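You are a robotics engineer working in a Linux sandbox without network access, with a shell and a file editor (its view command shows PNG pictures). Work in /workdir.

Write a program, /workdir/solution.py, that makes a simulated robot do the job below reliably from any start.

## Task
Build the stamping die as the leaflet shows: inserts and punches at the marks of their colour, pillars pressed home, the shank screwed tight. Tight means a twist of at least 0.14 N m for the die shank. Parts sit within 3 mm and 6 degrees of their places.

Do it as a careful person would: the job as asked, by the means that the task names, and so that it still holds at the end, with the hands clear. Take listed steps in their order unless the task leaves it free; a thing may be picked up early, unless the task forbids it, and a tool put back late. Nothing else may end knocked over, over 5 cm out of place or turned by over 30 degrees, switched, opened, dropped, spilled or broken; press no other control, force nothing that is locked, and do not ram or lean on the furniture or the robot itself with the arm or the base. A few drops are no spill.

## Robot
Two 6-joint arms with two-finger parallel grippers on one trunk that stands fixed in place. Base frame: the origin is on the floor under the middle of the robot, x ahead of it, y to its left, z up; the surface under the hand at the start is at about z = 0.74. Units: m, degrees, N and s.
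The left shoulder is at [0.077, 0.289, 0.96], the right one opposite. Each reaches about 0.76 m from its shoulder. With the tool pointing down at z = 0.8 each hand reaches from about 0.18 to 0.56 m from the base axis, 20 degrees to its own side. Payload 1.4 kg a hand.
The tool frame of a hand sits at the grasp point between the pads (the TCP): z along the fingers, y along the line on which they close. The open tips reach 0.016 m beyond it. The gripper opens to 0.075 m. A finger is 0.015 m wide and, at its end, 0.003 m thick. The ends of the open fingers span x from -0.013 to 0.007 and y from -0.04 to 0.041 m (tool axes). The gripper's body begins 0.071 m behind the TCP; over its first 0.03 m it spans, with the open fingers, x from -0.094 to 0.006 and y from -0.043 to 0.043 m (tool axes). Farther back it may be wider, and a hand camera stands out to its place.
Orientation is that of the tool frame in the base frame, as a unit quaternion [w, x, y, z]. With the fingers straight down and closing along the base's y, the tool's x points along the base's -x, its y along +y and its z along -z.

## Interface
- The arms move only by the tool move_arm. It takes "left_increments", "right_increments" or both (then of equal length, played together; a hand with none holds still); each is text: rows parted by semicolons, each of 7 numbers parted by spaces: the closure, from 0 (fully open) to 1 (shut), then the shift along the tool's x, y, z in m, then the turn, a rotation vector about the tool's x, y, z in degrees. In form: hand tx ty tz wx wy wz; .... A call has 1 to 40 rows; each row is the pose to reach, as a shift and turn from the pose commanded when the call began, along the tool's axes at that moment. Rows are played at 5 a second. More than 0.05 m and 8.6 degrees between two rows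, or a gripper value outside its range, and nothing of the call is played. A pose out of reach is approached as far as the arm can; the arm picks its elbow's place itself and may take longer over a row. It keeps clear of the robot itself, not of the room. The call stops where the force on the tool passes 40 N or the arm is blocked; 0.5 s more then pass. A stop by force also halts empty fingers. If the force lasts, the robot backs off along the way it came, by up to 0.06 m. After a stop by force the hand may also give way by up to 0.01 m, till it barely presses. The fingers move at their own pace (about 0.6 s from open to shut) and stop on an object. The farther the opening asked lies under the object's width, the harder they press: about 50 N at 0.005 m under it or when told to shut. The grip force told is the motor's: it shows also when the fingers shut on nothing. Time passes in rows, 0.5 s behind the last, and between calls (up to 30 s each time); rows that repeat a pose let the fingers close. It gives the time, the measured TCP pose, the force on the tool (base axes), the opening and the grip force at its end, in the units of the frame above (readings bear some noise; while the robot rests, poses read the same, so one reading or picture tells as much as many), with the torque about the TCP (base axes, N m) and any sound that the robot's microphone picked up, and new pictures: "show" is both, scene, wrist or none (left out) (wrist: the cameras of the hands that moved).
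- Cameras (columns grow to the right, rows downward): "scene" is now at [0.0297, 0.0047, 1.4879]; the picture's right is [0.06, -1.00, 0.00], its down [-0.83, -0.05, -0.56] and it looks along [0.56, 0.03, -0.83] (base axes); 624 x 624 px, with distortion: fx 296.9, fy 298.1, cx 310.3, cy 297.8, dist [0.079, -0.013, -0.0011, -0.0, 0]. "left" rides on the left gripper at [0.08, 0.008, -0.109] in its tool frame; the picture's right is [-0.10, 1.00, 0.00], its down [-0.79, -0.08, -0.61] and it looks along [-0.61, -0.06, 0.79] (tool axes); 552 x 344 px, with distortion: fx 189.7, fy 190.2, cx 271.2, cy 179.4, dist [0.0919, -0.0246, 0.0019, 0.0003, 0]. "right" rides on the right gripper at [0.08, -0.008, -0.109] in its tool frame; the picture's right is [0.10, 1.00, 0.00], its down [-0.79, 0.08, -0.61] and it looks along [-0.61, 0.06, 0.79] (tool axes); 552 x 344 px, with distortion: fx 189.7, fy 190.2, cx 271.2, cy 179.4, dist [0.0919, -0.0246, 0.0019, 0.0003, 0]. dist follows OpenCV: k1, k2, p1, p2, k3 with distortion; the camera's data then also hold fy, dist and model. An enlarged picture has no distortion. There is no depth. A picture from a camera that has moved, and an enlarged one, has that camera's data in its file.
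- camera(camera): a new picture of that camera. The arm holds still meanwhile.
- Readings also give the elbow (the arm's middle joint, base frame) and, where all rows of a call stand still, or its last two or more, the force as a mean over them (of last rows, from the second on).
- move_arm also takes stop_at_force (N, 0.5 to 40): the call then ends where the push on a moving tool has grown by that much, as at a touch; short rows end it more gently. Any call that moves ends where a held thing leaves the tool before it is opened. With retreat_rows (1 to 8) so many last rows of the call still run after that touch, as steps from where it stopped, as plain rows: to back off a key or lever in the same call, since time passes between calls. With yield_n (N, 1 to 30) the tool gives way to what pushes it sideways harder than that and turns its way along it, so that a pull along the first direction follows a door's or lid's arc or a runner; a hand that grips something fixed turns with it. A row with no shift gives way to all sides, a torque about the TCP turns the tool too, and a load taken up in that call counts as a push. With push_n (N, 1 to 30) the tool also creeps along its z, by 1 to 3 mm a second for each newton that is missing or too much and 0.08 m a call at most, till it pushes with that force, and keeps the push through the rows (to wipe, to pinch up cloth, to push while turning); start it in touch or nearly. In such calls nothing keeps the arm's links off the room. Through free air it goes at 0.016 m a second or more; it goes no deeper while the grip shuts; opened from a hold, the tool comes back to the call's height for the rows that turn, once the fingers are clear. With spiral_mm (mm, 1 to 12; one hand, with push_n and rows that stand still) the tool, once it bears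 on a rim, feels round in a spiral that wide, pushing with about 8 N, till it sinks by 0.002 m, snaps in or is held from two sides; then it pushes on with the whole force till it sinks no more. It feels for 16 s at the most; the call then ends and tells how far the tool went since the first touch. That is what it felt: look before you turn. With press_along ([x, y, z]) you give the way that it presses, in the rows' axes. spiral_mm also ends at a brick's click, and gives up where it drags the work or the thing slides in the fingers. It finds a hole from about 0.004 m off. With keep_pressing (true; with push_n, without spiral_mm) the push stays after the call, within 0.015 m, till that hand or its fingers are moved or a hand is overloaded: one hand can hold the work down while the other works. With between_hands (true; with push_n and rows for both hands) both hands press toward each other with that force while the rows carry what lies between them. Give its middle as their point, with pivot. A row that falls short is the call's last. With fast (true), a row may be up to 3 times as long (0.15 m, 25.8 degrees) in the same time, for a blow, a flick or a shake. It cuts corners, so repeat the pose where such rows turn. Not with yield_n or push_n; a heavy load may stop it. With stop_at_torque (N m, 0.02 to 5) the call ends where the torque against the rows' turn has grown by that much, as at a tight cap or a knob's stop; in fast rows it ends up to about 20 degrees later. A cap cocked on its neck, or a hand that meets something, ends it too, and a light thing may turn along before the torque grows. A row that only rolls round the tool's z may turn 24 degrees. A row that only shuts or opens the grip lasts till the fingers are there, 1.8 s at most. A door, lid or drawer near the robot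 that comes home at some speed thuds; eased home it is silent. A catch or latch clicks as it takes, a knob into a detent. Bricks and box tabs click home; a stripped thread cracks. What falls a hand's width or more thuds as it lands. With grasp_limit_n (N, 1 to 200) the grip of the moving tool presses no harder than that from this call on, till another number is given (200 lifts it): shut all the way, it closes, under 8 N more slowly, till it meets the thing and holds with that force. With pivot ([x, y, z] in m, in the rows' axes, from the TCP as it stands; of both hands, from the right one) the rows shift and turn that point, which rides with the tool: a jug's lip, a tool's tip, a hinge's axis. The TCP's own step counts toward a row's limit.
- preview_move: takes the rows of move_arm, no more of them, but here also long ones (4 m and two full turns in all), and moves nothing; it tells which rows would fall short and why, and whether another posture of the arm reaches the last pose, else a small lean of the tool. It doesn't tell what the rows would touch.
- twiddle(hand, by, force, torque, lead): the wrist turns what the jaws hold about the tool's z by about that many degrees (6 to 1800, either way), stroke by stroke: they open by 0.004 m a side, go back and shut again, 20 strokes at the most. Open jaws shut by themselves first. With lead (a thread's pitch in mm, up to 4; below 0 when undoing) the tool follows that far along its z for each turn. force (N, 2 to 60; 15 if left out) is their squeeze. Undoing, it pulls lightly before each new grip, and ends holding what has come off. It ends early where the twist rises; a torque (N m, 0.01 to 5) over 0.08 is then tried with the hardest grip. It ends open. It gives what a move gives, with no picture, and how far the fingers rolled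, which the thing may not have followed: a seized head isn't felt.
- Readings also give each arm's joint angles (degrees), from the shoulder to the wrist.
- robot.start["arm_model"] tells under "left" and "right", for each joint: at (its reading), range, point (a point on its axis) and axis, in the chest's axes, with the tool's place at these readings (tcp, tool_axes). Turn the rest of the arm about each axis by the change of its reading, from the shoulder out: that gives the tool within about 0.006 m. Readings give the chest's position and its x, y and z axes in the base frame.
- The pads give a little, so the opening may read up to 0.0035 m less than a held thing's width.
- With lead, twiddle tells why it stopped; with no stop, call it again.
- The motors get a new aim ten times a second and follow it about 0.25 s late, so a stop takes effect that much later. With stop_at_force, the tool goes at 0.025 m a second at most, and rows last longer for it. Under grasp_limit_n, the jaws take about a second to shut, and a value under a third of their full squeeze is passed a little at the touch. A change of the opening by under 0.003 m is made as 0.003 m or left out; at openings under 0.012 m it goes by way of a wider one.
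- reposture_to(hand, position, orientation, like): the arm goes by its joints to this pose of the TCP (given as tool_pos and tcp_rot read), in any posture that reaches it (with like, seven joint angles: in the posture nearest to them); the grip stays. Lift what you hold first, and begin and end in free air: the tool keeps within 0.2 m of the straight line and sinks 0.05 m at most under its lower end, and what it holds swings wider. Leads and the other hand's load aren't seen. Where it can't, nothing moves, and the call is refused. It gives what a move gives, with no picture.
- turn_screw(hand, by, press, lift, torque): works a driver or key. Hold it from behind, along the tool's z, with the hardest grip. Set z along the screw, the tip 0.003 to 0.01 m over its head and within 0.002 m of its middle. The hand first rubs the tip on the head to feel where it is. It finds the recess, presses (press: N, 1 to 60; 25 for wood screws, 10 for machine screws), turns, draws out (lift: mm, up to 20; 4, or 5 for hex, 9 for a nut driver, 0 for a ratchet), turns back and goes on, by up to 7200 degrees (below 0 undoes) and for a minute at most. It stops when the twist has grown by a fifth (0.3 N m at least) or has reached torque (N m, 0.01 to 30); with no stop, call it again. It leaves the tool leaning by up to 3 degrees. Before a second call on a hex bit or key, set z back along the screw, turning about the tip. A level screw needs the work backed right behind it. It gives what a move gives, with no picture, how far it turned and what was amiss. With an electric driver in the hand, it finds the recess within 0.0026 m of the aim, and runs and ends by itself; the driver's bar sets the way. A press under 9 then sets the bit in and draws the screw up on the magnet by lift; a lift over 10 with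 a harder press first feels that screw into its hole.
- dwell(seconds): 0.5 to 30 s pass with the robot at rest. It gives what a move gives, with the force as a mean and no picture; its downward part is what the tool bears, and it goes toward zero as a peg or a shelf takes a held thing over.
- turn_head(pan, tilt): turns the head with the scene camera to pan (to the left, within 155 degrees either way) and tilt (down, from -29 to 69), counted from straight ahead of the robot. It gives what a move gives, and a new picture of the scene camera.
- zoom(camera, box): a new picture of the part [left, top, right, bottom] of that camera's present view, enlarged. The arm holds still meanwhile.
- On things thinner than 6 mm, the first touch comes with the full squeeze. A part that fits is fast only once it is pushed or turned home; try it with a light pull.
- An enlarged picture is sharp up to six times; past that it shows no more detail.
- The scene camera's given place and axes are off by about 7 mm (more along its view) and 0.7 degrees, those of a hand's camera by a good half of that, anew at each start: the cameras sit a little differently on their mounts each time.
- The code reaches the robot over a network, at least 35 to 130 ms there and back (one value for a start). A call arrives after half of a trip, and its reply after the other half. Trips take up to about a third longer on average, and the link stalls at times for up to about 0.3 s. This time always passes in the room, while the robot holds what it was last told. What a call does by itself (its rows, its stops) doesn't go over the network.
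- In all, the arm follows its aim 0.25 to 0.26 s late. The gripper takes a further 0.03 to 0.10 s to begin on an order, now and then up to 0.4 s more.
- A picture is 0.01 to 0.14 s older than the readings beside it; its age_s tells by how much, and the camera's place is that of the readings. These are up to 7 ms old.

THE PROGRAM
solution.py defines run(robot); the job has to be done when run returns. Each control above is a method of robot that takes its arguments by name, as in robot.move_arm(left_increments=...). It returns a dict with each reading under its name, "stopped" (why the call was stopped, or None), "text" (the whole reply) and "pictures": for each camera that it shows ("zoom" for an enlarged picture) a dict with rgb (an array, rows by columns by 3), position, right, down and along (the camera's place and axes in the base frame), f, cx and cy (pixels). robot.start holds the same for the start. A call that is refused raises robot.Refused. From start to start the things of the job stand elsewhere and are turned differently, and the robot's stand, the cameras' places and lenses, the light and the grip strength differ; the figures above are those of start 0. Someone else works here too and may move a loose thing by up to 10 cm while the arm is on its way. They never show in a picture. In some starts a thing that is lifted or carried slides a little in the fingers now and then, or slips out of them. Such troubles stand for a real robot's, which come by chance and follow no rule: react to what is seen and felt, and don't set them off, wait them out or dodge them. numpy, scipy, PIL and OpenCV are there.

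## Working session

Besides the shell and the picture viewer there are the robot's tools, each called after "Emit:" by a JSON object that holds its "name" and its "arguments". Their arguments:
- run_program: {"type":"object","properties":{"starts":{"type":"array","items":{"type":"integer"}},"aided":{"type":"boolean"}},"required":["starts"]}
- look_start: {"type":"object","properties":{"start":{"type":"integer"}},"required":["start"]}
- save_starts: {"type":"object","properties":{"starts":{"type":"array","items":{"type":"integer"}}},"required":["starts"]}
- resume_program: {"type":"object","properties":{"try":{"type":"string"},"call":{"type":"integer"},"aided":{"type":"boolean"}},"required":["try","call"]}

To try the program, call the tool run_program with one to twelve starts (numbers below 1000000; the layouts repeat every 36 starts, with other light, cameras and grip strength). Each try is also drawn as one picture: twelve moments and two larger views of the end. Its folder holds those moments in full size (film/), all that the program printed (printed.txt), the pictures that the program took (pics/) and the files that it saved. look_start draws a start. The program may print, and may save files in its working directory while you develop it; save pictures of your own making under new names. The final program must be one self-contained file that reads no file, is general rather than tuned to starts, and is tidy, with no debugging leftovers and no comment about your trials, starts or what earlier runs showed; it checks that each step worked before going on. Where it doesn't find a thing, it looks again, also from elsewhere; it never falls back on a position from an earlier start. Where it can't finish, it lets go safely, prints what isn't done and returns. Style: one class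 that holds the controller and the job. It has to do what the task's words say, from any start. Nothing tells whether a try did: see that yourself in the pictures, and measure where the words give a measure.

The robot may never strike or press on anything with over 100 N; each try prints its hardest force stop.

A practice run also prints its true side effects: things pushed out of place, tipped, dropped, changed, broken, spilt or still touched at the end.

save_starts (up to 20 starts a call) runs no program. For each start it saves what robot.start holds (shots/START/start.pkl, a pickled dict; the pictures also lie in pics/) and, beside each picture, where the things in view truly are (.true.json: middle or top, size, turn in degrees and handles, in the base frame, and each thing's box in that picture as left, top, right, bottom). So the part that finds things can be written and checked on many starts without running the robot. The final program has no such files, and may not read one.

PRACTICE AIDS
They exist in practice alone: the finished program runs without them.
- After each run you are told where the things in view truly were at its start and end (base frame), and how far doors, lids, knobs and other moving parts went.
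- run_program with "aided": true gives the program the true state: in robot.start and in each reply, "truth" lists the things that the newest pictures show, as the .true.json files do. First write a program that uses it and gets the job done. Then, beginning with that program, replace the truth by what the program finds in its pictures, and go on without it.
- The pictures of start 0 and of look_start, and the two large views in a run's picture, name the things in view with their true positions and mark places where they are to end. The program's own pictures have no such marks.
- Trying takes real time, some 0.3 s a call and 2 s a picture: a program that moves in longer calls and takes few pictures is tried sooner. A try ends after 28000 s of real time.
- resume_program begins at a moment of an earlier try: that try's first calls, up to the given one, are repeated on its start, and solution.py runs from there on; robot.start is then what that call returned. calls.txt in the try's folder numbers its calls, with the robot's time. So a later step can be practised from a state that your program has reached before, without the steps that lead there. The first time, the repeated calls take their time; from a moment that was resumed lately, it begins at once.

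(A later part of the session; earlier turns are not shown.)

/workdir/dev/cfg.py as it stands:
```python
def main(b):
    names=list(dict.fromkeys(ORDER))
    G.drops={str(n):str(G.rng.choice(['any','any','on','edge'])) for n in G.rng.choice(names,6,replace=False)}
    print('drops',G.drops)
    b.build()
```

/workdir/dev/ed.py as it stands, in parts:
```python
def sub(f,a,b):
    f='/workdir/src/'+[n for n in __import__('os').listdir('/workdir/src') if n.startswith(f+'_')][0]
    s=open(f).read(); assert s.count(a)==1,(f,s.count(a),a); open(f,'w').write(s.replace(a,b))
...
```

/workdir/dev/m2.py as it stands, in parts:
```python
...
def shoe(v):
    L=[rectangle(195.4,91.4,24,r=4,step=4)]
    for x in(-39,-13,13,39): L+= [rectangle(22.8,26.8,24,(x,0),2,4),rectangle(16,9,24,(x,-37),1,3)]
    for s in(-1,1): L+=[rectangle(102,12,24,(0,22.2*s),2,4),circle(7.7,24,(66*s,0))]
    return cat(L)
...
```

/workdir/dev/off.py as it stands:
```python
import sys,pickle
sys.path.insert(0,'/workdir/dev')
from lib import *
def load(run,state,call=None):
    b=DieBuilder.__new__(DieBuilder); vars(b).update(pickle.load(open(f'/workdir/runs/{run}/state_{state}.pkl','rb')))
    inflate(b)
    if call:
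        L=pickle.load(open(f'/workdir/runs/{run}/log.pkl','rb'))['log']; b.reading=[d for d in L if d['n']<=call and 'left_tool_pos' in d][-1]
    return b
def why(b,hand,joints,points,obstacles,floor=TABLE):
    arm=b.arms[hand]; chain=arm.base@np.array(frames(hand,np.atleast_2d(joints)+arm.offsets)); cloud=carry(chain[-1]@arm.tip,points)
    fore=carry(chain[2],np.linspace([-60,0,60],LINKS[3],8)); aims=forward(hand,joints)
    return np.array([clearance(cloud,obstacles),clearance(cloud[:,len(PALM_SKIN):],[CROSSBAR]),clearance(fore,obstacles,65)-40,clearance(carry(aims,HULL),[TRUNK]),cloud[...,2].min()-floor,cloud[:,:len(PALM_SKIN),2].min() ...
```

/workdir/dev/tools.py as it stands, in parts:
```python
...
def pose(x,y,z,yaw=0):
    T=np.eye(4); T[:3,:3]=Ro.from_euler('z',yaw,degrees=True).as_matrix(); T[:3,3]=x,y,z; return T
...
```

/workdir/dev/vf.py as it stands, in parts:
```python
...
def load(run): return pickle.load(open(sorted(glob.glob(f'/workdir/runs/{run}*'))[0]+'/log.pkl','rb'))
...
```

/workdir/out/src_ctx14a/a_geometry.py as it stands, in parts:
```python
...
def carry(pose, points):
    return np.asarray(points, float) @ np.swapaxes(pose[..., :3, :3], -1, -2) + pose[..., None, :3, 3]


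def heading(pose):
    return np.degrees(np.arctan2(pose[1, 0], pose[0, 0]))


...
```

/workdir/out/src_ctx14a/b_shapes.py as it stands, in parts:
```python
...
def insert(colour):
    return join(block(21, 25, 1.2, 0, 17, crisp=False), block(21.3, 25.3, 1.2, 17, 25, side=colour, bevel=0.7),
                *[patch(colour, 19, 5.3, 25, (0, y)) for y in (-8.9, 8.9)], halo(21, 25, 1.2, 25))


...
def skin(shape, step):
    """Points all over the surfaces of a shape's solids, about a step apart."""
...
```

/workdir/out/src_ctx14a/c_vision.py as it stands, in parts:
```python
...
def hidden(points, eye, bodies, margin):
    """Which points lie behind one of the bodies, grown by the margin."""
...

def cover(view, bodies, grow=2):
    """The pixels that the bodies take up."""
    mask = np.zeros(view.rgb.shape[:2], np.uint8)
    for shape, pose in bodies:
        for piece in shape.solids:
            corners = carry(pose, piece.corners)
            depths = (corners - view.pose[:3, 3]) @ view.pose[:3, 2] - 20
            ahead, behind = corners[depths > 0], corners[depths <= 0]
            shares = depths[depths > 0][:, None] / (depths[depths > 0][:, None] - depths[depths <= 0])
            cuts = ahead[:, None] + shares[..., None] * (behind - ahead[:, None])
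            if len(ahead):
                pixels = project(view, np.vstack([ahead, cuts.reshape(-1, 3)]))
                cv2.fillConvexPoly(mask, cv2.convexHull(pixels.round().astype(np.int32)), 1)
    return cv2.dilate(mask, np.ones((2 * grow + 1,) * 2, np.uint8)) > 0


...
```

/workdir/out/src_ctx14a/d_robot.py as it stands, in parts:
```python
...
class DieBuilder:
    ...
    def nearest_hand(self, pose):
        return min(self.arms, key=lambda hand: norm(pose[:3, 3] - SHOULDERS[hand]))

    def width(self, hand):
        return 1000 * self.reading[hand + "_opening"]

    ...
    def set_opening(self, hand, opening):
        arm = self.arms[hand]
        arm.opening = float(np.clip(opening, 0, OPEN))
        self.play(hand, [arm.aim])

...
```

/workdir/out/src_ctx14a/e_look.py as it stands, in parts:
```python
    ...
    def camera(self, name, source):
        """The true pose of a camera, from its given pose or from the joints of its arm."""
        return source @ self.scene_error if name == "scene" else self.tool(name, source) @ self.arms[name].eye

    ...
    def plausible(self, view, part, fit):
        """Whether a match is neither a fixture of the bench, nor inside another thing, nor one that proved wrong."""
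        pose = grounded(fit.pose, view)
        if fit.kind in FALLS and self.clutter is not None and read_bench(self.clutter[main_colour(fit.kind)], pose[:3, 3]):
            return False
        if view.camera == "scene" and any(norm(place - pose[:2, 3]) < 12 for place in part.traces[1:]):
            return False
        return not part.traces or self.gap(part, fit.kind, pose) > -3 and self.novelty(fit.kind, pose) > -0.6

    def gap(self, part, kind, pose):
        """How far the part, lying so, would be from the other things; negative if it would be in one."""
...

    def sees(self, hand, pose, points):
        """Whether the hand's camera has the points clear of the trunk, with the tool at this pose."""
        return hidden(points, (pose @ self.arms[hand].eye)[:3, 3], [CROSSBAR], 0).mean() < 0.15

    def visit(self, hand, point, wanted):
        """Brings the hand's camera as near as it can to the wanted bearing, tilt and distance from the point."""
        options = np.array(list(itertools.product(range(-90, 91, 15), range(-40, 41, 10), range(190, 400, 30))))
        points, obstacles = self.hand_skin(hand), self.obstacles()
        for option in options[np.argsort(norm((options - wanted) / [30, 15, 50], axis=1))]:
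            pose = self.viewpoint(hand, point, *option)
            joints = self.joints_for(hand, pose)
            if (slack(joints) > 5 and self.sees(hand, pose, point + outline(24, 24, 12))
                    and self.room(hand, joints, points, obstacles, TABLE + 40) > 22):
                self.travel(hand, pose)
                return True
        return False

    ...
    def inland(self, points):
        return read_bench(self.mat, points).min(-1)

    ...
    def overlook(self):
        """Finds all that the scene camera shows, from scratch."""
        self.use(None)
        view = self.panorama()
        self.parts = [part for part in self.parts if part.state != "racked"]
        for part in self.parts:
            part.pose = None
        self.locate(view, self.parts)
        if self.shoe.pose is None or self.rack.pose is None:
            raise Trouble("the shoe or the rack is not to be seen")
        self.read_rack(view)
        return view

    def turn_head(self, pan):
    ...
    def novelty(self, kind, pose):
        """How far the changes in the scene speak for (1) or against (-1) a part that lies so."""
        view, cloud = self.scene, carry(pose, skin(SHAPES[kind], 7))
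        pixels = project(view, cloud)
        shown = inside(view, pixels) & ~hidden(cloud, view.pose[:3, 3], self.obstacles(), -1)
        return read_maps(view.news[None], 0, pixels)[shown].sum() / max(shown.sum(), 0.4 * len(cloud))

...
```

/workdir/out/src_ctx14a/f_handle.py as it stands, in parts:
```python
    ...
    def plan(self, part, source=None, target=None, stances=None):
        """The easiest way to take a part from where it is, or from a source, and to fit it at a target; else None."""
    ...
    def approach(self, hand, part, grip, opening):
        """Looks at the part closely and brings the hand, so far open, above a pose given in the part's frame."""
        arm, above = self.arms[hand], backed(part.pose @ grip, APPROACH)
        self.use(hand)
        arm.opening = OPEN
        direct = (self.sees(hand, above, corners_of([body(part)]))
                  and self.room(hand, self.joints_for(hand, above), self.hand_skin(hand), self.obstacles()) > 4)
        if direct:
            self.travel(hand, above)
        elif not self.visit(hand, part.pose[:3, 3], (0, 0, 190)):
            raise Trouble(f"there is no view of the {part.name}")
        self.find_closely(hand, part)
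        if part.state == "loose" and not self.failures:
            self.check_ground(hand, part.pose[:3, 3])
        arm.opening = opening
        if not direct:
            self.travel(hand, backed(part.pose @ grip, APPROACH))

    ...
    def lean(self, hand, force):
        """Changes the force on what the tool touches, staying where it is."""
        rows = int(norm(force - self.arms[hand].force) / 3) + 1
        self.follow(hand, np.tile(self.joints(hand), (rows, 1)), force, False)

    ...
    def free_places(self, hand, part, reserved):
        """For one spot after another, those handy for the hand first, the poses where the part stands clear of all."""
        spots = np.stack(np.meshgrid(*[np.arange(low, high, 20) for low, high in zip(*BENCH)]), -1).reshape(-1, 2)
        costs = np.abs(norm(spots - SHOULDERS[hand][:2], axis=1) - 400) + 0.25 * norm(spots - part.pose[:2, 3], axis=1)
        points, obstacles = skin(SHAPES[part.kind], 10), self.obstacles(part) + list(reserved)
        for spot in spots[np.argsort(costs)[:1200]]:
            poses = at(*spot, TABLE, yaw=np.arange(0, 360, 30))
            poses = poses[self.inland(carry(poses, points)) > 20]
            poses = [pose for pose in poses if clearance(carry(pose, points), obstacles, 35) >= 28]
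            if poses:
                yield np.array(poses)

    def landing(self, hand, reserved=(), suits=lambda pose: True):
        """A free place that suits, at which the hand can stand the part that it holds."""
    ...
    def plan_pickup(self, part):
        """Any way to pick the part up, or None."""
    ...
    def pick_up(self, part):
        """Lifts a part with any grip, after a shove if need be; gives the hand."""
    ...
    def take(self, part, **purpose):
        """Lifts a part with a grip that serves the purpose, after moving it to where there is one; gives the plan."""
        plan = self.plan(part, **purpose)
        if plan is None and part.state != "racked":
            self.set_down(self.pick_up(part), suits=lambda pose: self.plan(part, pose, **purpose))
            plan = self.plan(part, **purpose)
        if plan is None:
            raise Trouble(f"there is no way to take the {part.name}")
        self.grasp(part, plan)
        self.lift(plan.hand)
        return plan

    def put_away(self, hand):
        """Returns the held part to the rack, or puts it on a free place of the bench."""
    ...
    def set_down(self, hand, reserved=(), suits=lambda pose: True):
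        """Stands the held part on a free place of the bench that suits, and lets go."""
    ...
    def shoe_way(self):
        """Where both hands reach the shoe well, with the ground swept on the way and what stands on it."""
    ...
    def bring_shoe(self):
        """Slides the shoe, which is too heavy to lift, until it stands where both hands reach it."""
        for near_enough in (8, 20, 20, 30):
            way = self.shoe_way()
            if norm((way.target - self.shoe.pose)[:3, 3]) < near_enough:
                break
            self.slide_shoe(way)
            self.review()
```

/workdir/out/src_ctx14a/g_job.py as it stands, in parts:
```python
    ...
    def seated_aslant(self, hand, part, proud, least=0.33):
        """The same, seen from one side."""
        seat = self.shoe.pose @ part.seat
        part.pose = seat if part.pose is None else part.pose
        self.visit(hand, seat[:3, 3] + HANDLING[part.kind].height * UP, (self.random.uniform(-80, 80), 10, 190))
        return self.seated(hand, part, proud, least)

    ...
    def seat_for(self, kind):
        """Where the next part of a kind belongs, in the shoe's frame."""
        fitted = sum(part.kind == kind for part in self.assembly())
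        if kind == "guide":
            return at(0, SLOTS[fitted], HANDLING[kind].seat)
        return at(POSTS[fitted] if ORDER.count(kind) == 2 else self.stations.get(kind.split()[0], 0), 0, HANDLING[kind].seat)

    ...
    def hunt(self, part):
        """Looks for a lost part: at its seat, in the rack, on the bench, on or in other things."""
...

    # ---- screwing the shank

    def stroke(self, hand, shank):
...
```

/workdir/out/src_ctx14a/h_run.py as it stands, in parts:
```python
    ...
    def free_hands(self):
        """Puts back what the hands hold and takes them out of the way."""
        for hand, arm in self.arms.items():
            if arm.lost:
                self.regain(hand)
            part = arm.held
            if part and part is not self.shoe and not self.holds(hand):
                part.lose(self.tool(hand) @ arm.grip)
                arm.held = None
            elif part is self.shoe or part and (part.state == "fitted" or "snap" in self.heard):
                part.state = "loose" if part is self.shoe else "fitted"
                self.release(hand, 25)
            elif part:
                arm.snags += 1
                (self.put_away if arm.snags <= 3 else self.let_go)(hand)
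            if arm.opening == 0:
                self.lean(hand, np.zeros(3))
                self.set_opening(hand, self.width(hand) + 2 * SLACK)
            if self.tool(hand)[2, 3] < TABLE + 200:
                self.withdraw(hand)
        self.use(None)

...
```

```bash
cd /workdir; cat dev/harness.py dev/trace.py dev/lib.py dev/ed.py
```

```text
"""dev wrapper: logs replies and fits, pickles the state at checkpoints, resumes from one."""
import sys,os,pickle,time,traceback,importlib
sys.path.insert(0,'/workdir/dev')
import lib
from lib import *
class Spy:
    def __init__(s,robot,n=0): s._r=robot; s.start=robot.start; s.Refused=robot.Refused; s.n=n; s.log=[]
    def __getattr__(s,name):
        f=getattr(s._r,name)
        def call(**k):
            s.n+=1; r=f(**k)
            d={a:b for a,b in r.items() if a not in('pictures','truth')}; d.update(n=s.n,call=name,args=k,aims={h:a.aim.copy() for h,a in G.b.arms.items()})
            s.log.append(d)
            if r.get('truth'):
                for t in (r['truth']['things'] if isinstance(r['truth'],dict) else r['truth']): G.truth.setdefault(t['name'],[]); G.truth[t['name']]=[u for u in G.truth[t['name']] if u['n']==s.n]+[dict(t,n=s.n)]
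            X=[l for l in r['text'].split('\n') if not l.startswith(('left_','right_','time','chest','head','left joints','right joints'))]
            if X and name not in('zoom','turn_head'): tr('TEXT',name,' | '.join(X)[:400])
            return r
        return call
class G: fits=[]; views=[]; b=None; truth={}
_align=lib.align
def align(view,bodies,others,pivot,spread):
    r=_align(view,bodies,others,pivot,spread)
    if not hasattr(view,'no'):
        view.no=len(G.views); G.views.append(dict(jpg=cv2.imencode('.jpg',view.rgb[:,:,::-1],[1,97])[1],focal=view.focal,centre=view.centre,camera=view.camera,source=view.source,call=G.b.robot.n))
    G.fits.append(dict(view=view.no,pose=view.pose.copy(),bodies=bodies,others=others,pivot=pivot,spread=spread,move=r.move,support=r.support,by=sys._getframe(1).f_code.co_name))
    return r
lib.align=align
def say(*a):
    print(f'[{G.b.robot.n} t{G.b.reading["time_s"]:.0f} f{len(G.fits)}]',*[np.round(x,2) if isinstance(x,(float,np.floating)) else x for x in a],flush=True)
lib.say=say; lib.G=G
def checkpoint(b=None):
    b=G.b; d={k:v for k,v in vars(b).items() if k!='robot'}
    if b.scene is not None: d['scene']=Record(**{k:(v.astype(np.int8) if k=='news' else v) for k,v in vars(b.scene).items() if k not in('smooth','colours','edges','soft','no')})
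    if b.before is not None: d['before']=Record(smooth=b.before.smooth.round().astype(np.uint8),things=b.before.things)
    pickle.dump(d,open(f'state_{b.robot.n}.pkl','wb'))
lib.checkpoint=checkpoint
def truth(*names):
    sh=G.truth['die shoe'][-1]; S=at(*np.array(sh['centre'][:2])*1000,740,yaw=sh['yaw'])
    for k,T in G.truth.items():
        for t in T:
            if any(n in k for n in names): say('TRUE',k,'n',t['n'],carry(inv(S),[np.array(t['centre'])*1000])[0].round(1),'size',np.array(t['size'])*1000,'z',np.array(t['foot_top_z'])*1000-740,'yaw',t['yaw']-sh['yaw'],'tilt',t['tilt'],{a:b for a,b in t.items() if a not in('name','centre','size','yaw','tilt','foot_top_z','box','n')})
lib.truth=truth
TR=None
def tr(*a):
    TR.write(f'[{G.b.robot.n} t{G.b.reading["time_s"]:.0f} f{len(G.fits)}] '+' '.join(str(np.round(x,2) if isinstance(x,(float,np.floating)) else x) for x in a)+'\n'); TR.flush()
def traced(name,fmt):
    if not hasattr(DieBuilder,name): return
    f=getattr(DieBuilder,name)
    def g(self,*a,**k):
        n=len(G.fits)
        try: r=f(self,*a,**k)
        except Trouble as e:
            if not hasattr(e,'told'): e.told=1; tr('!!',name,e)
            raise
        try:
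            o=fmt(self,r,G.fits[n:],*a,**k)
            if o is not None: tr(name,*o)
        except Exception as e: tr(name,'fmt',repr(e))
        return r
    setattr(DieBuilder,name,g)
def fs(F): return [f"{vector_of(inv(f['pivot'])@f['move']@f['pivot']).round(1)} s{f['support']:.2f}" for f in F]
exec(open('/workdir/dev/trace.py').read())
def run(robot):
    global TR
    TR=open('trace.txt','w')
    cfg={}; exec(open('/workdir/dev/cfg.py').read(),vars(lib),cfg); t0=time.time()
    state=cfg.get('STATE')
    spy=Spy(robot,int(state.split('_')[-1][:-4]) if state else 0)
    if state:
        b=DieBuilder.__new__(DieBuilder); vars(b).update(pickle.load(open('/workdir/runs/'+state,'rb'))); b.robot=spy; inflate(b)
    if state:
        for p in b.parts:
            if not hasattr(p,'name'): p.name=p.kind; p.last=None; p.home=p.pose if p.state=='racked' else None
        for a in b.arms.values():
            if not hasattr(a,'span'): a.span=a.held and HANDLING[a.held.kind].width
    else: b=DieBuilder(spy)
    G.b=b
    try: cfg['main'](b)
    except BaseException: traceback.print_exc(file=sys.stdout)
    finally:
        checkpoint(); pickle.dump(dict(log=spy.log,fits=G.fits,views=G.views),open('log.pkl','wb')); say('real',round(time.time()-t0),'cpu',round(time.process_time()))
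def _g(b,r,F,h,goal,pace=8,force=None,free=True): return (' ',b.miss(h,goal).round(1),'' if free else 'C',round(b.tool(h)[2,3]-740,1))
traced('glide',_g)
traced('lean',lambda b,r,F,h,f:(f,b.tool(h)[:3,3].round(1),b.reading[h+'_contact_force']))
traced('take',lambda b,r,F,p,**k:r and (p.kind,r.hand,'cost',r.cost,'tilt',round(np.degrees(np.arccos(-r.grip[2,2]))),'open',r.opening))
traced('find_closely',lambda b,r,F,h,p:(p.kind,p.pose[:3,3].round(1),[round(f['support'],2) for f in F]))
traced('landing',lambda b,r,F,h,*a,**k:(b.arms[h].held.kind,(r@b.arms[h].grip)[:3,3].round(),b.joints_for(h,r).round()))
traced('turn_over',lambda b,r,F,p:(p.kind,r))
traced('check_ground',lambda *a:None)
traced('grasp',lambda b,r,F,p,pl:(p.kind,'w',b.width(pl.hand)))
traced('see_grip',lambda b,r,F,*a,**k:fs(F))
traced('travel',lambda b,r,F,h,g:(' ',b.miss(h,g).round(1),''))
traced('see_die',lambda b,r,F,*a,**k:fs(F))
traced('enter',lambda b,r,F,h,g,ht:(b.arms[h].held.kind,h,None if r is None else (inv(g)@r)[:3,3].round(1)))
traced('seated',lambda b,r,F,h,p,*a:(p.kind,r,*fs(F[1:])))
traced('shoe_way',lambda b,r,F:(b.shoe.pose[:2,3].round(),r.target[:2,3].round(),r.cost,[p.kind for p in r.blocking]))
traced('plan_pickup',lambda b,r,F,p:(p.kind,'twist_for',r and vector_of(r.twist)[3:].round()) if not r or abs(vector_of(r.twist)).max()>1 else None)
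traced('shove',lambda b,r,F,p:(p.kind,None if p.pose is None else p.pose[:2,3].round()))
traced('put_away',lambda b,r,F,h:(h,))
for _n in('play','mount','pick_up'): traced(_n,lambda *a,**k:None)
def _press(b,r,F,h,g):
    arm=b.arms[h]; p=arm.held; o=[p.kind,r,repr(b.heard),-arm.force[2],b.miss(h,g,arm.grip[:3,3]).round(1)]
    if G.diag:
        sh=SHAPES[p.kind]; v=b.look_at_die(h,(sh,b.tool(h)@arm.grip)); T=b.tool(h,v.source)
        f=_align(v,[body(q) for q in b.assembly()],[(sh,T@arm.grip)]+v.own,b.shoe.pose@at(z=40),(2.5,2.5,2.5,.6,.6,.5))
        seat=f.move@b.shoe.pose@p.seat; ah=unit(T[:3,0]*[1,1,0]); e=(T@arm.grip-seat)[:3,3]
        o+=['DIAG',h,np.array([e@ah,e@np.cross(UP,ah),e[2]]).round(1),'rot',vector_of(inv(seat)@T@arm.grip)[3:].round(1),round(f.support,2)]
    return o
G.diag=True
traced('press',_press)
traced('read_marks',lambda b,r,F,v:(r,b.stations))
traced('overlook',lambda b,r,F:([p.kind for p in b.parts if p.pose is None],[p.kind for p in b.parts if p.state=='racked']))
traced('review',lambda b,r,F:([p.kind for p in b.parts if p.pose is None],[(p.kind,p.pose[:2,3].round()) for p in b.parts if p.pose is not None and p.kind in FALLS],*fs(F[:1]),len(F)))
traced('seek',lambda b,r,F,ps:([p.kind for p in ps if p.pose is None],len(F)))
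traced('turn_shank',lambda b,r,F,h,s,p,l:(len(p),np.round(l[-14:],2)))
traced('free_hands',lambda b,r,F:())
traced('regain',lambda b,r,F,h:(h,b.arms[h].lost))
_att=DieBuilder.attempt
def _attempt(b,step,*a):
    r=_att(b,step,*a); tr('== STEP',step.__name__,*a,r,'fail',b.failures); checkpoint(); return r
DieBuilder.attempt=_attempt
for _n in ('fit_part','survey','bring_shoe','tighten','free_hands','review'):
    def _w(f):
        def g(b,*a,**k):
            try: return f(b,*a,**k)
            except ValueError as e:
                if not hasattr(e,'told'): e.told=1; traceback.print_exc(file=sys.stdout)
                raise
        g.__name__=_n; return g
    setattr(DieBuilder,_n,_w(getattr(DieBuilder,_n)))
G.diag=False
# ---- injected drops (dev only): G.drops = {name: where}; where in 'on' (over another thing), 'edge', 'any'
G.drops={}; G.rng=np.random.default_rng(int(time.time()*1000)%2**31)
_follow=DieBuilder.follow
def _dropping(b,hand,path,force=None,free=True):
    arm=b.arms[hand]; p=arm.held
    if p and p.name in G.drops and sys._getframe(1).f_code.co_name=='travel' and not b.failures and len(path)>3:
        P=b.tool(hand,path)@arm.grip; obs=b.obstacles(); pts=skin(SHAPES[p.kind],8)
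        def gap(pose):
            c=carry(pose,pts); c[:,2]=TABLE+5
            return clearance(c,obs,30)
        g=np.array([gap(q) for q in P]); g[norm(P[:,:2,3]-P[0,:2,3],axis=1)<10]=30
        want=G.drops[p.name]; ok=np.flatnonzero(g<{'on':-2,'edge':12,'any':31}[want])
        if want=='edge': ok=ok[g[ok]>-2]
        if len(ok):
            k=G.rng.choice(ok); del G.drops[p.name]
            _follow(b,hand,path[:k+1],force,free); b.set_opening(hand,min(arm.span+14,OPEN)); b.set_opening(hand,0)
            tr('DROP',p.name,want,P[k,:3,3].round(),'die',carry(inv(b.shoe.pose),P[k:k+1,:3,3])[0].round()); G.dropped=p.name
            raise Trouble('injected drop')
    return _follow(b,hand,path,force,free)
DieBuilder.follow=_dropping
def _true(name):
    key={'red':'pilot','yellow':'slot','blue':'form','grey':'parting'}; w=name.split(); w[0]=key.get(w[0],w[0]); name={'holder':'punch plate'}.get(name,' '.join(w))
    return [(np.round(np.array(t['centre'])*1000),t['tilt'],t['n']) for k,T in G.truth.items() if name in k for t in T]
traced('hunt',lambda b,r,F,p:(p.kind,p.state,None if p.pose is None else p.pose[:3,3].round(),len(F),'true',_true(p.name)))
_hunt=DieBuilder.hunt
def _h(b,p): checkpoint(); return _hunt(b,p)
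DieBuilder.hunt=_h

_pf=DieBuilder.fallen_fits
def _p(b,V,p,place):
    F=sorted(_pf(b,V,p,place),key=lambda f:-f.merit)
    for f in F[:2]: tr('PROP',f.state,f.kind,corners_of([(SHAPES[f.kind],f.pose)]).mean(0).round(),'tilt',round(np.degrees(np.arccos(f.pose[2,2]))),round(f.merit,2),[round(float(x.support),2) for x in f.fits],np.round(f.shown,1))
    return F
DieBuilder.fallen_fits=_p
import builtins
def _print(*a,**k):
    if not (a and str(a[0]).startswith('Trouble')): builtins.print(*a,**k)
    else: G.troubles=getattr(G,'troubles',0)+1; tr('TROUBLE',a[0][9:])
lib.print=_print
traced('leads',lambda b,r,F,p:(p.name,np.round(r).tolist()))
traced('weed_sightings',lambda b,r,F:(len(b.sightings),round(max(norm(b.misfit(s)) for s in b.sightings),1),[round(f['support'],2) for f in F]))
"""dev: load the src pieces into one namespace + drawing helpers"""
import glob,json,pickle,time,sys
exec(compile(''.join(open(f).read() for f in sorted(glob.glob('/workdir/src/[a-z]_*.py'))),'/workdir/out/all.py','exec'))
open('/workdir/out/all.py','w').write(''.join(open(f).read() for f in sorted(glob.glob('/workdir/src/[a-z]_*.py'))))
np.set_printoptions(precision=2,suppress=True,linewidth=190)
def loadview(path,pose=None):
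    p=json.load(open(path+'.json')); rgb=cv2.imread(path+'.png')[:,:,::-1].copy()
    T=np.eye(4); u,s,v=np.linalg.svd(np.array([p['right'],p['down'],p['along']]).T); T[:3,:3]=u@v; T[:3,3]=np.array(p['position'])*1000
    return make_view(rgb,T if pose is None else pose,p['f'],(p['cx'],p['cy']),raw=p,own=[])
def draw(view,bodies,others=(),im=None,col=(255,0,255),k=2):
    if im is None: im=cv2.resize(view.rgb,None,fx=k,fy=k,interpolation=cv2.INTER_CUBIC)
    try: e=visible_edges(view,bodies,list(others))
    except ValueError: return im
    for u,v in (project(view,e[:,:3])+.5)*k-.5: cv2.circle(im,(int(round(u*4)),int(round(v*4))),4,col,-1,cv2.LINE_AA,2)
    return im
def crop(im,view,bodies,k=2,m=25):
    P=np.vstack([project(view,carry(p,s.corners)) for sh,p in bodies for s in sh.solids])*k
    a=np.maximum(P.min(0)-m,0).astype(int); b=(P.max(0)+m).astype(int); return im[a[1]:b[1],a[0]:b[0]]
def sheet(ims,cols,name='m',scale=1):
    h=max(i.shape[0] for i in ims); w=max(i.shape[1] for i in ims)
    M=np.zeros((h*((len(ims)+cols-1)//cols),w*cols,3),np.uint8)
    for k,i in enumerate(ims): M[k//cols*h:k//cols*h+i.shape[0],k%cols*w:k%cols*w+i.shape[1]]=i
    if scale!=1: M=cv2.resize(M,None,fx=scale,fy=scale,interpolation=cv2.INTER_AREA)
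    cv2.imwrite(f'/workdir/out/{name}.png',np.ascontiguousarray(M[:,:,::-1]))
def label(im,t):
    im=np.ascontiguousarray(im); cv2.putText(im,t,(4,18),0,.55,(255,255,0),1,cv2.LINE_AA); return im
def rectify(view,P,w,h,res=10,step=5):
    xs=(np.arange(int(w*res))+.5)/res-w/2; ys=h/2-(np.arange(int(h*res))+.5)/res
    X,Y=np.meshgrid(xs,ys); uv=project(view,carry(P,np.stack([X,Y,X*0],-1).reshape(-1,3))).reshape(*X.shape,2).astype(np.float32)
    im=cv2.remap(view.rgb,uv,None,cv2.INTER_CUBIC)
    for x in range(-int(w/2//step)*step,int(w/2)+1,step):
        for y in range(-int(h/2//step)*step,int(h/2)+1,step):
            cv2.drawMarker(im,(int((x+w/2)*res),int((h/2-y)*res)),(255,0,255) if x*y==0 else (255,255,0),0,5)
    return im
def inflate(b):
    if getattr(b,'scene',None) is not None and not hasattr(b.scene,'smooth'):
        b.scene=make_view(**vars(b.scene)); b.scene.news=b.scene.news.astype(np.float32); b.before.smooth=b.before.smooth.astype(np.float32)
def sub(f,a,b):
    f='/workdir/src/'+[n for n in __import__('os').listdir('/workdir/src') if n.startswith(f+'_')][0]
    s=open(f).read(); assert s.count(a)==1,(f,s.count(a),a); open(f,'w').write(s.replace(a,b))
def cut(f,a,z,b):
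    f='/workdir/src/'+[n for n in __import__('os').listdir('/workdir/src') if n.startswith(f+'_')][0]
    s=open(f).read(); i=s.index(a); j=s.index(z,i) if z else len(s); open(f,'w').write(s[:i]+b+s[j:])
```

```bash
cd /workdir; dev/tg 055_start87 40 90 200 | head -30; echo; ALL=1 dev/tg 055_start118 845 880 170 | head -50; ls runs/055_start118/*.pkl runs/055_start121/*.pkl runs/055_start122/*.pkl | tr '\n' ' '
```

```text
[41 t110 f187] overlook [] ['pillar', 'pillar', 'red punch', 'yellow punch', 'blue punch', 'grey punch', 'shank']
[41 t110 f187] read_marks 1.0 {'red': -39, 'yellow': -13, 'blue': 13, 'grey': 39}
[41 t110 f187] seek [] 0
[41 t110 f187] == STEP survey True fail 0
[41 t110 f187] shoe_way [481. 168.] [330. 10.] 3.15 ['guide']
[44 t134 f190] find_closely guide [388.8 59.8 738.4] [0.76, 0.77, 0.75]
[48 t139 f190] grasp guide w 9.7
[49 t140 f190] landing guide [404. 500. 740.] [30. 49. 82. 47. 0. 0.]
[52 t147 f190] DROP guide on [439. 172. 788.] die [42. 1. 48.]
[52 t147 f190] !! travel injected drop
[52 t147 f190] TROUBLE injected drop.
[60 t158 f227] review [] [('guide on its side', ([ 183., -236.]))] [ 1.9 1. 3.4 -0.1 0.2 0. ] s0.85 37
[60 t158 f227] shoe_way [481. 168.] [330. 10.] 1.95 []
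[63 t174 f232] find_closely shoe [481. 167.2 739.4] [0.69, 0.69, 0.69, 0.69, 0.69]
[70 t185 f232] !! grasp the fingers do not get down to the shoe
[70 t185 f232] TROUBLE the fingers do not get down to the shoe.
[76 t195 f245] review [] [('guide on its side', ([ 183., -236.]))] [ 1.6 0.4 3.3 -0.1 0.2 -0. ] s0.74 13
[76 t195 f245] shoe_way [481. 168.] [330. 10.] 1.96 []
[79 t205 f250] find_closely shoe [480.8 166.5 739.3] [0.65, 0.65, 0.65, 0.65, 0.65]
[86 t216 f250] !! grasp the fingers do not get down to the shoe
[86 t216 f250] TROUBLE the fingers do not get down to the shoe.

[846 t1563 f856] glide [-0.2 -0.4 1.2] C 188.3
[849 t1575 f856] travel [-0.9 0. -1.1] 
[849 t1575 f856] free_hands
[852 t1575 f861] review [] [] [-0. 0.2 0.5 -0.1 -0.1 -0. ] s0.75 5
[852 t1575 f861] plan_pickup top plate twist_for None
[855 t1611 f861] travel [-0.6 -1.5 2.1] 
[856 t1611 f865] find_closely top plate [220.9 22.8 740.8] [0.8, 0.8, 0.8, 0.8]
[858 t1618 f865] travel [-0.3 -0.8 0.4] 
[859 t1620 f865] glide [0.2 1.1 0.2] 37.9
[860 t1621 f865] glide [-0.7 1.4 -0.9] 36.8
[861 t1622 f865] glide [-1.5 -0.4 -0.2] 37.4
[862 t1623 f865] glide [ 0.8 -0.1 1.1] 38.7
[863 t1624 f865] glide [-0.8 1.9 -0.7] C 25.0
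[864 t1624 f865] TEXT move_arm left hand out of reach, approached as far as the arm can: row 1 (row 1: the arm would meet the robot's body; short by 0.004 m and 1.0 degre
[864 t1625 f865] !! play a move fell short
[864 t1625 f865] TROUBLE a move fell short.
[865 t1626 f865] regain left False
[866 t1627 f865] lean [0. 0. 0.] [221.4 88.5 764.9] [0.3, 1.6, 1.5]
[868 t1635 f865] glide [-3.4 7.8 -5.5] C 90.3
[870 t1645 f865] travel [ 1.7 6.3 -8.1] 
[870 t1645 f865] free_hands
[873 t1645 f867] review ['top plate'] [] [-0. 0.6 1.2 0.2 -0.1 -0.5] s0.74 2
[873 t1645 f867] leads top plate [[268.0, 72.0], [162.0, 727.0], [225.0, 22.0]]
[877 t1664 f867] travel [-1.7 -5.1 -1. ] 
[879 t1668 f867] travel [ 5.6 -0. -2.7] 
runs/055_start118/log.pkl runs/055_start118/state_1002.pkl runs/055_start118/state_1066.pkl runs/055_start118/state_1121.pkl runs/055_start118/state_1185.pkl runs/055_start118/state_1249.pkl runs/055_start118/state_130.pkl runs/055_start118/state_1313.pkl runs/055_start118/state_1377.pkl runs/055_start118/state_1440.pkl runs/055_start118/state_1497.pkl runs/055_start118/state_1500.pkl runs/055_start118/state_152.pkl runs/055_start118/state_175.pkl runs/055_start118/state_260.pkl runs/055_start118/state_285.pkl runs/055_start118/state_312.pkl runs/055_start118/state_338.pkl runs/055_start118/state_364.pkl runs/055_start118/state_392.pkl runs/055_start118/state_423.pkl runs/055_start118/state_45.pkl runs/055_start118/state_451.pkl runs/055_start118/state_485.pkl runs/055_start118/state_512.pkl runs/055_start118/state_538.pkl runs/055_start118/state_589.pkl runs/055_start118/state_613.pkl runs/055_start118/state_659.pkl runs/055_start118/state_747.pkl runs/055_start118/state_80.pkl runs/055_start118/state_803.pkl runs/055_start118/state_824.pkl runs/055_start118/state_873.pkl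 runs/055_start118/state_938.pkl runs/055_start121/log.pkl runs/055_start121/state_160.pkl runs/055_start121/state_185.pkl runs/055_start121/state_210.pkl runs/055_start121/state_260.pkl runs/055_start121/state_285.pkl runs/055_start121/state_372.pkl runs/055_start121/state_402.pkl runs/055_start121/state_423.pkl runs/055_start121/state_45.pkl runs/055_start121/state_452.pkl runs/055_start121/state_479.pkl runs/055_start121/state_501.pkl runs/055_start121/state_527.pkl runs/055_start121/state_551.pkl runs/055_start121/state_581.pkl runs/055_start121/state_609.pkl runs/055_start121/state_627.pkl runs/055_start121/state_645.pkl runs/055_start121/state_663.pkl runs/055_start121/state_681.pkl runs/055_start121/state_699.pkl runs/055_start121/state_724.pkl runs/055_start121/state_742.pkl runs/055_start121/state_760.pkl runs/055_start121/state_778.pkl runs/055_start121/state_798.pkl runs/055_start121/state_80.pkl runs/055_start121/state_800.pkl runs/055_start122/log.pkl runs/055_start122/state_1014.pkl runs/055_start122/state_103.pkl runs/055_start122/state_1126.pkl runs/055_start122/state_1129.pkl runs/055_start122/state_134.pkl runs/055_start122/state_156.pkl runs/055_start122/state_178.pkl runs/055_start122/state_201.pkl runs/055_start122/state_249.pkl runs/055_start122/state_270.pkl runs/055_start122/state_45.pkl runs/055_start122/state_459.pkl runs/055_start122/state_496.pkl runs/055_start122/state_526.pkl runs/055_start122/state_548.pkl runs/055_start122/state_575.pkl runs/055_start122/state_604.pkl runs/055_start122/state_626.pkl runs/055_start122/state_651.pkl runs/055_start122/state_693.pkl runs/055_start122/state_723.pkl runs/055_start122/state_747.pkl runs/055_start122/state_845.pkl runs/055_start122/state_869.pkl runs/055_start122/state_935.pkl runs/055_start122/state_953.pkl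 runs/055_start122/state_957.pkl runs/055_start122/state_986.pkl 
```

```bash
cd /workdir; python3 - <<'E'
import pickle,numpy as np
np.set_printoptions(precision=3,suppress=True,linewidth=200)
L=pickle.load(open('runs/055_start118/log.pkl','rb'))['log']
for d in L:
    if 862<=d['n']<=870 and 'left_tool_pos' in d: print(d['n'],d['call'],d['left_tool_pos'],d['left_opening'],d['left_gripper_force'],d['left_contact_force'],d.get('heard'),d['stopped'])
E
python3 dev/vf.py 055_start118 l 861 868; python3 dev/vf.py 055_start87 l 190 228 | tail -40 | cut -c1-150 | head -12
```

```text
862 move_arm [0.2304, 0.0847, 0.7791] 0.0 40.6 [-1.0, -0.9, -0.7] None None
863 move_arm [0.2287, 0.0865, 0.7652] 0.0 40.7 [-0.1, 0.1, 2.4] None None
864 move_arm [0.2292, 0.0877, 0.765] 0.0 40.5 [0.5, -0.1, 4.4] None None
865 reposture_to [0.2287, 0.087, 0.7652] 0.0 40.1 [0.4, -0.3, 0.1] None None
866 move_arm [0.229, 0.0868, 0.7651] 0.0 40.6 [0.3, 1.6, 1.5] None None
867 move_arm [0.2294, 0.0867, 0.766] 0.0007 0.1 [1.1, 0.4, 3.2] None None
868 move_arm [0.226, 0.0953, 0.831] 0.0015 0.0 [-0.2, -0.2, -3.9] None None
869 move_arm [0.334, 0.3649, 0.9151] 0.0015 0.1 [-1.1, -0.8, -3.6] None None
870 move_arm [0.1287, 0.5952, 0.997] 0.0015 0.0 [0.1, -0.3, -3.5] None None
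861 call 856 left match top plate 1 0.8 [ 1.64 -0.19  0.78 -0.06 -0.07 -0.13]
862 call 856 left match top plate 1 0.8 [ 0.48  0.82  0.76 -0.07 -0.06 -0.19]
863 call 856 left match top plate 1 0.8 [-0.42  1.1   0.77 -0.07 -0.07 -0.06]
864 call 856 left match top plate 1 0.8 [ 0.37  0.99  0.74 -0.07 -0.07  0.37]
865 call 873 scene review shoe 19 0.74 [-0.    0.59  1.17  0.25 -0.07 -0.45]
866 call 873 scene match top plate 1 0.19 [-1.   -3.15  2.12  0.04  0.03  2.43]
867 call 882 left circle shoe 19 0.64 [ 4.8  -1.09  0.85 -0.03 -0.68 -0.18]
190 call 60 scene review shoe 1 0.85 [ 1.89  0.98  3.37 -0.14  0.23  0.02]
191 call 60 scene match stripper 1 0.9 [-0.76  1.22  2.38 -0.24 -0.18  0.05]
192 call 60 scene match top plate 1 0.88 [-0.84  0.77  1.37 -0.09 -0.05 -0.08]
193 call 60 scene match holder 1 0.79 [-1.1   1.19  2.41 -0.3   0.13 -0.02]
194 call 60 scene match guide 1 0.81 [ 0.87  0.45 -0.87  0.63  0.39 -0.1 ]
195 call 60 scene match spring 1 0.98 [-1.03  0.54  2.37 -0.04  0.13  0.16]
196 call 60 scene match spring 1 0.95 [ 0.07  0.03 -0.07  0.02  0.14  0.13]
197 call 60 scene match bush 1 0.85 [ 0.35 -0.07 -0.66  0.18 -0.07 -0.27]
198 call 60 scene match bush 1 0.79 [ 0.02  0.09 -0.12 -0.18  0.02 -0.2 ]
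199 call 60 scene match red insert 1 0.76 [ 0.05 -0.05 -0.28  0.01  0.03  1.83]
200 call 60 scene match yellow insert 1 0.81 [-0.24 -0.12  0.34  0.06 -0.11 -0.92]
201 call 60 scene match blue insert 1 0.81 [ 0.97 -0.01  1.68  0.08  0.06 -0.64]
```

```bash
cd /workdir; python3 dev/vf.py 055_start87 l 202 228 | cut -c1-110 | tail -26; cat dev/vf.py | head -40
```

```text
202 call 60 scene match grey insert 1 0.9 [-0.22  0.4   0.76 -0.1   0.04  0.69]
203 call 60 scene match guide 1 0.14 [-0.09  0.5   1.06 -0.   -0.11  1.34]
204 call 60 scene match guide 1 0.13 [ 0.1   0.92  2.51 -0.   -0.12  1.32]
205 call 60 scene match guide 1 0.13 [ 0.45  1.1   3.51 -0.01 -0.08  1.38]
206 call 60 scene match guide 1 0.14 [-0.38  1.26  1.6  -0.   -0.05  1.4 ]
207 call 60 scene match guide on its side 1 0.8 [ 3.01  3.51 -4.83 -0.02 -0.06 -0.87]
208 call 60 scene match guide on its side 1 0.77 [ 1.71  0.18 -0.99 -0.01  0.04 -0.2 ]
209 call 60 scene match guide on its side 1 0.76 [ 1.83  0.06 -1.18 -0.01 -0.    0.18]
210 call 60 scene match guide on its side 1 0.74 [ 0.27  3.8  -0.81 -0.02  0.12  0.69]
211 call 60 scene match guide on end 1 0.04 [ 0.4  -0.26  0.61  0.    0.01  0.05]
212 call 60 scene match guide on end 1 0.05 [ 0.51 -0.33  0.71 -0.    0.03 -0.83]
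213 call 60 scene match guide on end 1 0.05 [-0.39  0.3  -0.45 -0.    0.01 -0.43]
214 call 60 scene match guide on end 1 0.07 [ 0.06 -0.07  0.   -0.    0.08 -2.34]
215 call 60 scene match guide 1 0.14 [-0.09  0.5   1.06 -0.   -0.11  1.34]
216 call 60 scene match guide 1 0.13 [ 0.1   0.92  2.51 -0.   -0.12  1.32]
217 call 60 scene match guide 1 0.13 [ 0.45  1.1   3.51 -0.01 -0.08  1.38]
218 call 60 scene match guide 1 0.14 [-0.38  1.26  1.6  -0.   -0.05  1.4 ]
219 call 60 scene match guide on its side 1 0.8 [ 3.01  3.51 -4.83 -0.02 -0.06 -0.87]
220 call 60 scene match guide on its side 1 0.77 [ 1.71  0.18 -0.99 -0.01  0.04 -0.2 ]
221 call 60 scene match guide on its side 1 0.76 [ 1.83  0.06 -1.18 -0.01 -0.    0.18]
222 call 60 scene match guide on its side 1 0.74 [ 0.27  3.8  -0.81 -0.02  0.12  0.69]
223 call 60 scene match guide on end 1 0.04 [ 0.4  -0.26  0.61  0.    0.01  0.05]
224 call 60 scene match guide on end 1 0.05 [ 0.51 -0.33  0.71 -0.    0.03 -0.83]
225 call 60 scene match guide on end 1 0.05 [-0.39  0.3  -0.45 -0.    0.01 -0.43]
226 call 60 scene match guide on end 1 0.07 [ 0.06 -0.07  0.   -0.    0.08 -2.34]
227 call 63 left match shoe 1 0.69 [-0.19  0.37 -0.71 -0.04  0.18 -0.05]
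"""vf.py RUN [fit numbers]: list or draw logged fits"""
from harness import *
def load(run): return pickle.load(open(sorted(glob.glob(f'/workdir/runs/{run}*'))[0]+'/log.pkl','rb'))
def getview(L,f):
    d=L['views'][f['view']]; return make_view(cv2.imdecode(d['jpg'],1)[:,:,::-1].copy(),f['pose'],d['focal'],d['centre'],camera=d['camera'],own=[],no=0)
def name(sh):
    for k,s in SHAPES.items():
        if len(s.solids)==len(sh.solids) and len(s.edges)==len(sh.edges) and all(a.corners.shape==b.corners.shape and np.allclose(a.corners,b.corners) for a,b in zip(s.solids,sh.solids)) and len(s.spots)==len(sh.spots) and all(np.array_equal(a,b) for a,b in zip(s.spots,sh.spots)): return k
    return '?'
if __name__=='__main__':
    L=load(sys.argv[1]); a=sys.argv[2:]
    if a and a[0]=='l':
        for i,f in list(enumerate(L['fits']))[int(a[1]):int(a[2])]:
            v=L['views'][f['view']]; print(i,'call',v['call'],v['camera'],f['by'],name(f['bodies'][0][0]),len(f['bodies']),round(f['support'],2),vector_of(inv(f['pivot'])@f['move']@f['pivot']))
    else:
        ims=[]; k=2 if len(a)<=4 else 1
        for t in a:
            f=L['fits'][int(t.rstrip('r'))]; v=getview(L,f); B=[(s,f['move']@p) for s,p in f['bodies']]
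            im=cv2.resize(v.rgb,None,fx=k,fy=k,interpolation=cv2.INTER_CUBIC) if t.endswith('r') else draw(v,B,f['others'],k=k)
            if v.camera=='scene': im=crop(im,v,B,k,60)
            ims.append(label(im,f"{t} {f['support']:.2f}"))
        sheet(ims,2 if k==2 else 3,scale=.75 if k==2 else 1)
```

```bash
cd /workdir; python3 dev/vf.py 055_start87 207 207r
```

```text
(no output)
```

View /workdir/out/m.png

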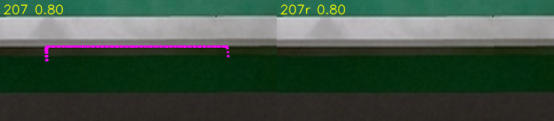

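```bash
cd /workdir; dev/tg 055_start122 270 460 150 | grep -E "landing|TROUBLE|take|DROP|turn_over|hunt|shove" | head -24; cat > /tmp/t1.py <<'E'
import sys; sys.path.insert(0,'/workdir/dev')
from off import *
b=load('055_start122',270)
print(b.shoe.pose[:3,3],heading(b.shoe.pose))
for p in b.parts:
    if p.name=='guide': print(p.state,p.pose[:3,3],heading(p.pose))
E
python3 /tmp/t1.py
```

```text
[287 t657 f556] DROP guide any [456. 173. 787.] die [-123. 121. 47.]
[287 t657 f556] TROUBLE injected drop.
[304 t689 f587] landing guide on its side [444. 220. 740.] [ -5. 45. 96. 39. 1. -63.]
[309 t697 f587] !! take there is no way to take the guide
[322 t725 f605] landing guide on its side [444. 220. 740.] [-24. 41. 107. 30. -13. 98.]
[327 t732 f605] !! take there is no way to take the guide
[340 t759 f622] landing guide on its side [444. 220. 740.] [ -9. 41. 100. 34. -8. -67.]
[345 t766 f622] !! take there is no way to take the guide
[358 t791 f641] landing guide on its side [444. 220. 740.] [-17. 40. 104. 35. 1. 104.]
[365 t809 f641] !! take there is no way to take the guide
[378 t837 f660] landing guide on its side [444. 220. 740.] [ -5. 45. 96. 39. 1. -64.]
[383 t843 f660] !! take there is no way to take the guide
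[396 t867 f679] landing guide on its side [444. 220. 740.] [-26. 42. 107. 29. -18. 96.]
[411 t904 f689] landing guide on end [444. 200. 740.] [-19. 20. 144. -33. -14. -11.]
[418 t922 f689] turn_over guide on end None
[426 t937 f695] landing guide [444. 220. 740.] [ 5. 45. 101. 37. 51. 99.]
[433 t955 f695] turn_over guide None
[364.41  25.41 740.  ] -76.98425583256049
loose [504.92 388.79 740.  ] 73.70505668095554
loose [666.97 422.96 740.  ] 150.43902735082133
```

```bash
cd /workdir; cat > dev/e18.py <<'E'
from ed import *
sub('e','''        if view.camera == "scene" and any(norm(place - pose[:2, 3]) < 12 for place in part.traces[1:]):
            return False
        return not part.traces or self.gap(part, fit.kind, pose) > -3 and self.novelty(fit.kind, pose) > -0.6
''','''        if view.camera == "scene" and any(norm(place - pose[:2, 3]) < 12 for place in part.traces[1:]):
            return False
        return not part.traces or (self.gap(part, fit.kind, pose) > -3 and self.novelty(fit.kind, pose) > -0.6
                                   and self.sees(view.pose, carry(pose, skin(SHAPES[fit.kind], 7))))
''')
sub('e','''    def sees(self, hand, pose, points):
        """Whether the hand's camera has the points clear of the trunk, with the tool at this pose."""
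        return hidden(points, (pose @ self.arms[hand].eye)[:3, 3], [CROSSBAR], 0).mean() < 0.15

''','')
sub('c','''def cover(view, bodies, grow=2):''','''def in_sight(camera, points):
    """Whether a camera at this pose has the points clear of the robot's trunk."""
    return hidden(points, camera[:3, 3], [CROSSBAR], 0).mean() < 0.15


def cover(view, bodies, grow=2):''')
sub('e','self.sees(view.pose, carry','in_sight(view.pose, carry')
sub('e','self.sees(hand, pose, point +','in_sight(pose @ self.arms[hand].eye, point +')
sub('f','self.sees(hand, above, corners_of','in_sight(above @ arm.eye, corners_of')
sub('h','''            if arm.opening == 0:
                self.lean(hand, np.zeros(3))
                self.set_opening(hand, self.width(hand) + 2 * SLACK)
''','''            if arm.opening == 0:
                self.lean(hand, np.zeros(3))
                if self.width(hand) > 2:
                    self.set_opening(hand, self.width(hand) + 2 * SLACK)
''')
sub('f','''            self.set_down(self.pick_up(part), suits=lambda pose: self.plan(part, pose, **purpose))
''','''            self.set_down(self.pick_up(part), suits=lambda pose: all(
                self.plan(part, pose @ at(yaw=yaw), **purpose) for yaw in (-5, 5)))
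''')
sub('f','''        points, obstacles = skin(SHAPES[part.kind], 10), self.obstacles(part) + list(reserved)
''','''        costs += 30 * min(self.failures, 3) * self.random.random(len(spots))
        points, obstacles = skin(SHAPES[part.kind], 10), self.obstacles(part) + list(reserved)
''')
sub('f','''            way = self.shoe_way()
            if norm(''','''            self.retrieve()
            way = self.shoe_way()
            if norm(''')
sub('g','''        for part in self.parts:
            if part.state == "stuck":
                self.seated_aslant(self.nearest_hand(part.pose), part, HANDLING[part.kind].proud)
            if part.pose is None and part.traces and (self.failures or part.name == ORDER[count]):
                self.hunt(part)
            if part.state == "propped":
                self.put_away(self.pick_up(part))
        if len''','''        self.retrieve(ORDER[count])
        if len''')
sub('g','''    # ---- screwing the shank
''','''    def retrieve(self, wanted=None):
        """Looks again at stuck parts, hunts the wanted or, after trouble, all lost ones, and clears propped ones away."""
        for part in self.parts:
            if part.state == "stuck":
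                self.seated_aslant(self.nearest_hand(part.pose), part, HANDLING[part.kind].proud)
            if part.pose is None and part.traces and (self.failures or part.name == wanted):
                self.hunt(part)
            if part.state == "propped":
                self.put_away(self.pick_up(part))

    # ---- screwing the shank
''')
E
cd dev && python3 e18.py && cd .. && cat > /tmp/t2.py <<'E'
import sys,time; sys.path.insert(0,'/workdir/dev')
from off import *
rng=np.random.default_rng(1)
for run,st in (('055_start122',270),('055_start121',160)):
  for kind in ('guide on its side','guide on end','lying spring','lying bush','upturned bush','red insert on its face','lying pillar','red punch on its face','lying shank'):
    b=load(run,st); b.failures=1; p=next(p for p in b.parts if p.name==FALLS[kind].kind); p.kind=kind; p.state='loose'
    purpose=dict(stances=RIGHTING)
    if p.name in RACKED:
        b.stations.setdefault('red',-39); purpose['target']=b.shoe.pose@b.seat_for(p.name)
    for k in range(200):
        p.pose=at(rng.uniform(250,550),rng.uniform(-300,500),TABLE,yaw=rng.uniform(0,360))
        if b.gap(p,kind,p.pose)>20 and b.inland(p.pose[None,:3,3])>40 and not b.plan(p,**purpose):
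            pl=b.plan_pickup(p)
            if pl: break
    else: print(kind,'always direct'); continue
    arm=b.arms[pl.hand]; arm.held,arm.grip,arm.span=p,inv(pl.grip),HANDLING[kind].width
    t=time.time()
    try: g=b.landing(pl.hand,suits=lambda pose: all(b.plan(p,pose@at(yaw=y),**purpose) for y in(-5,5))); r=(g@arm.grip)[:2,3].round()
    except Trouble as e: r=e
    print(run,kind,pl.hand,p.pose[:2,3].round(),r,round(time.time()-t,1),flush=True)
E
python3 /tmp/t2.py
```

```text
055_start122 guide on its side left [498.  27.] [264. -40.] 1.0
055_start122 guide on end left [258. 303.] [444. 420.] 0.2
055_start122 lying spring left [269. 213.] [444. 200.] 0.6
055_start122 lying bush left [518.  38.] [444. 200.] 0.6
upturned bush always direct
055_start122 red insert on its face left [413. 183.] [424. 160.] 0.4
055_start122 lying pillar left [318. 317.] [404. 500.] 0.3
055_start122 red punch on its face left [548. 465.] [404. 500.] 0.2
055_start122 lying shank right [ 261. -264.] [ 444. -400.] 0.3
055_start121 guide on its side left [413. 200.] [424. 140.] 0.2
055_start121 guide on end left [321. 211.] [424. 160.] 0.5
055_start121 lying spring left [361. 391.] [324. 600.] 0.7
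055_start121 lying bush left [347. 185.] [404. 100.] 0.4
upturned bush always direct
055_start121 red insert on its face right [ 286. -281.] [ 444. -380.] 0.2
055_start121 lying pillar right [ 341. -161.] [ 424. -120.] 0.5
055_start121 red punch on its face left [ 266. -142.] [304. 620.] 8.9
055_start121 lying shank right [ 404. -117.] [404. -80.] 0.4
```

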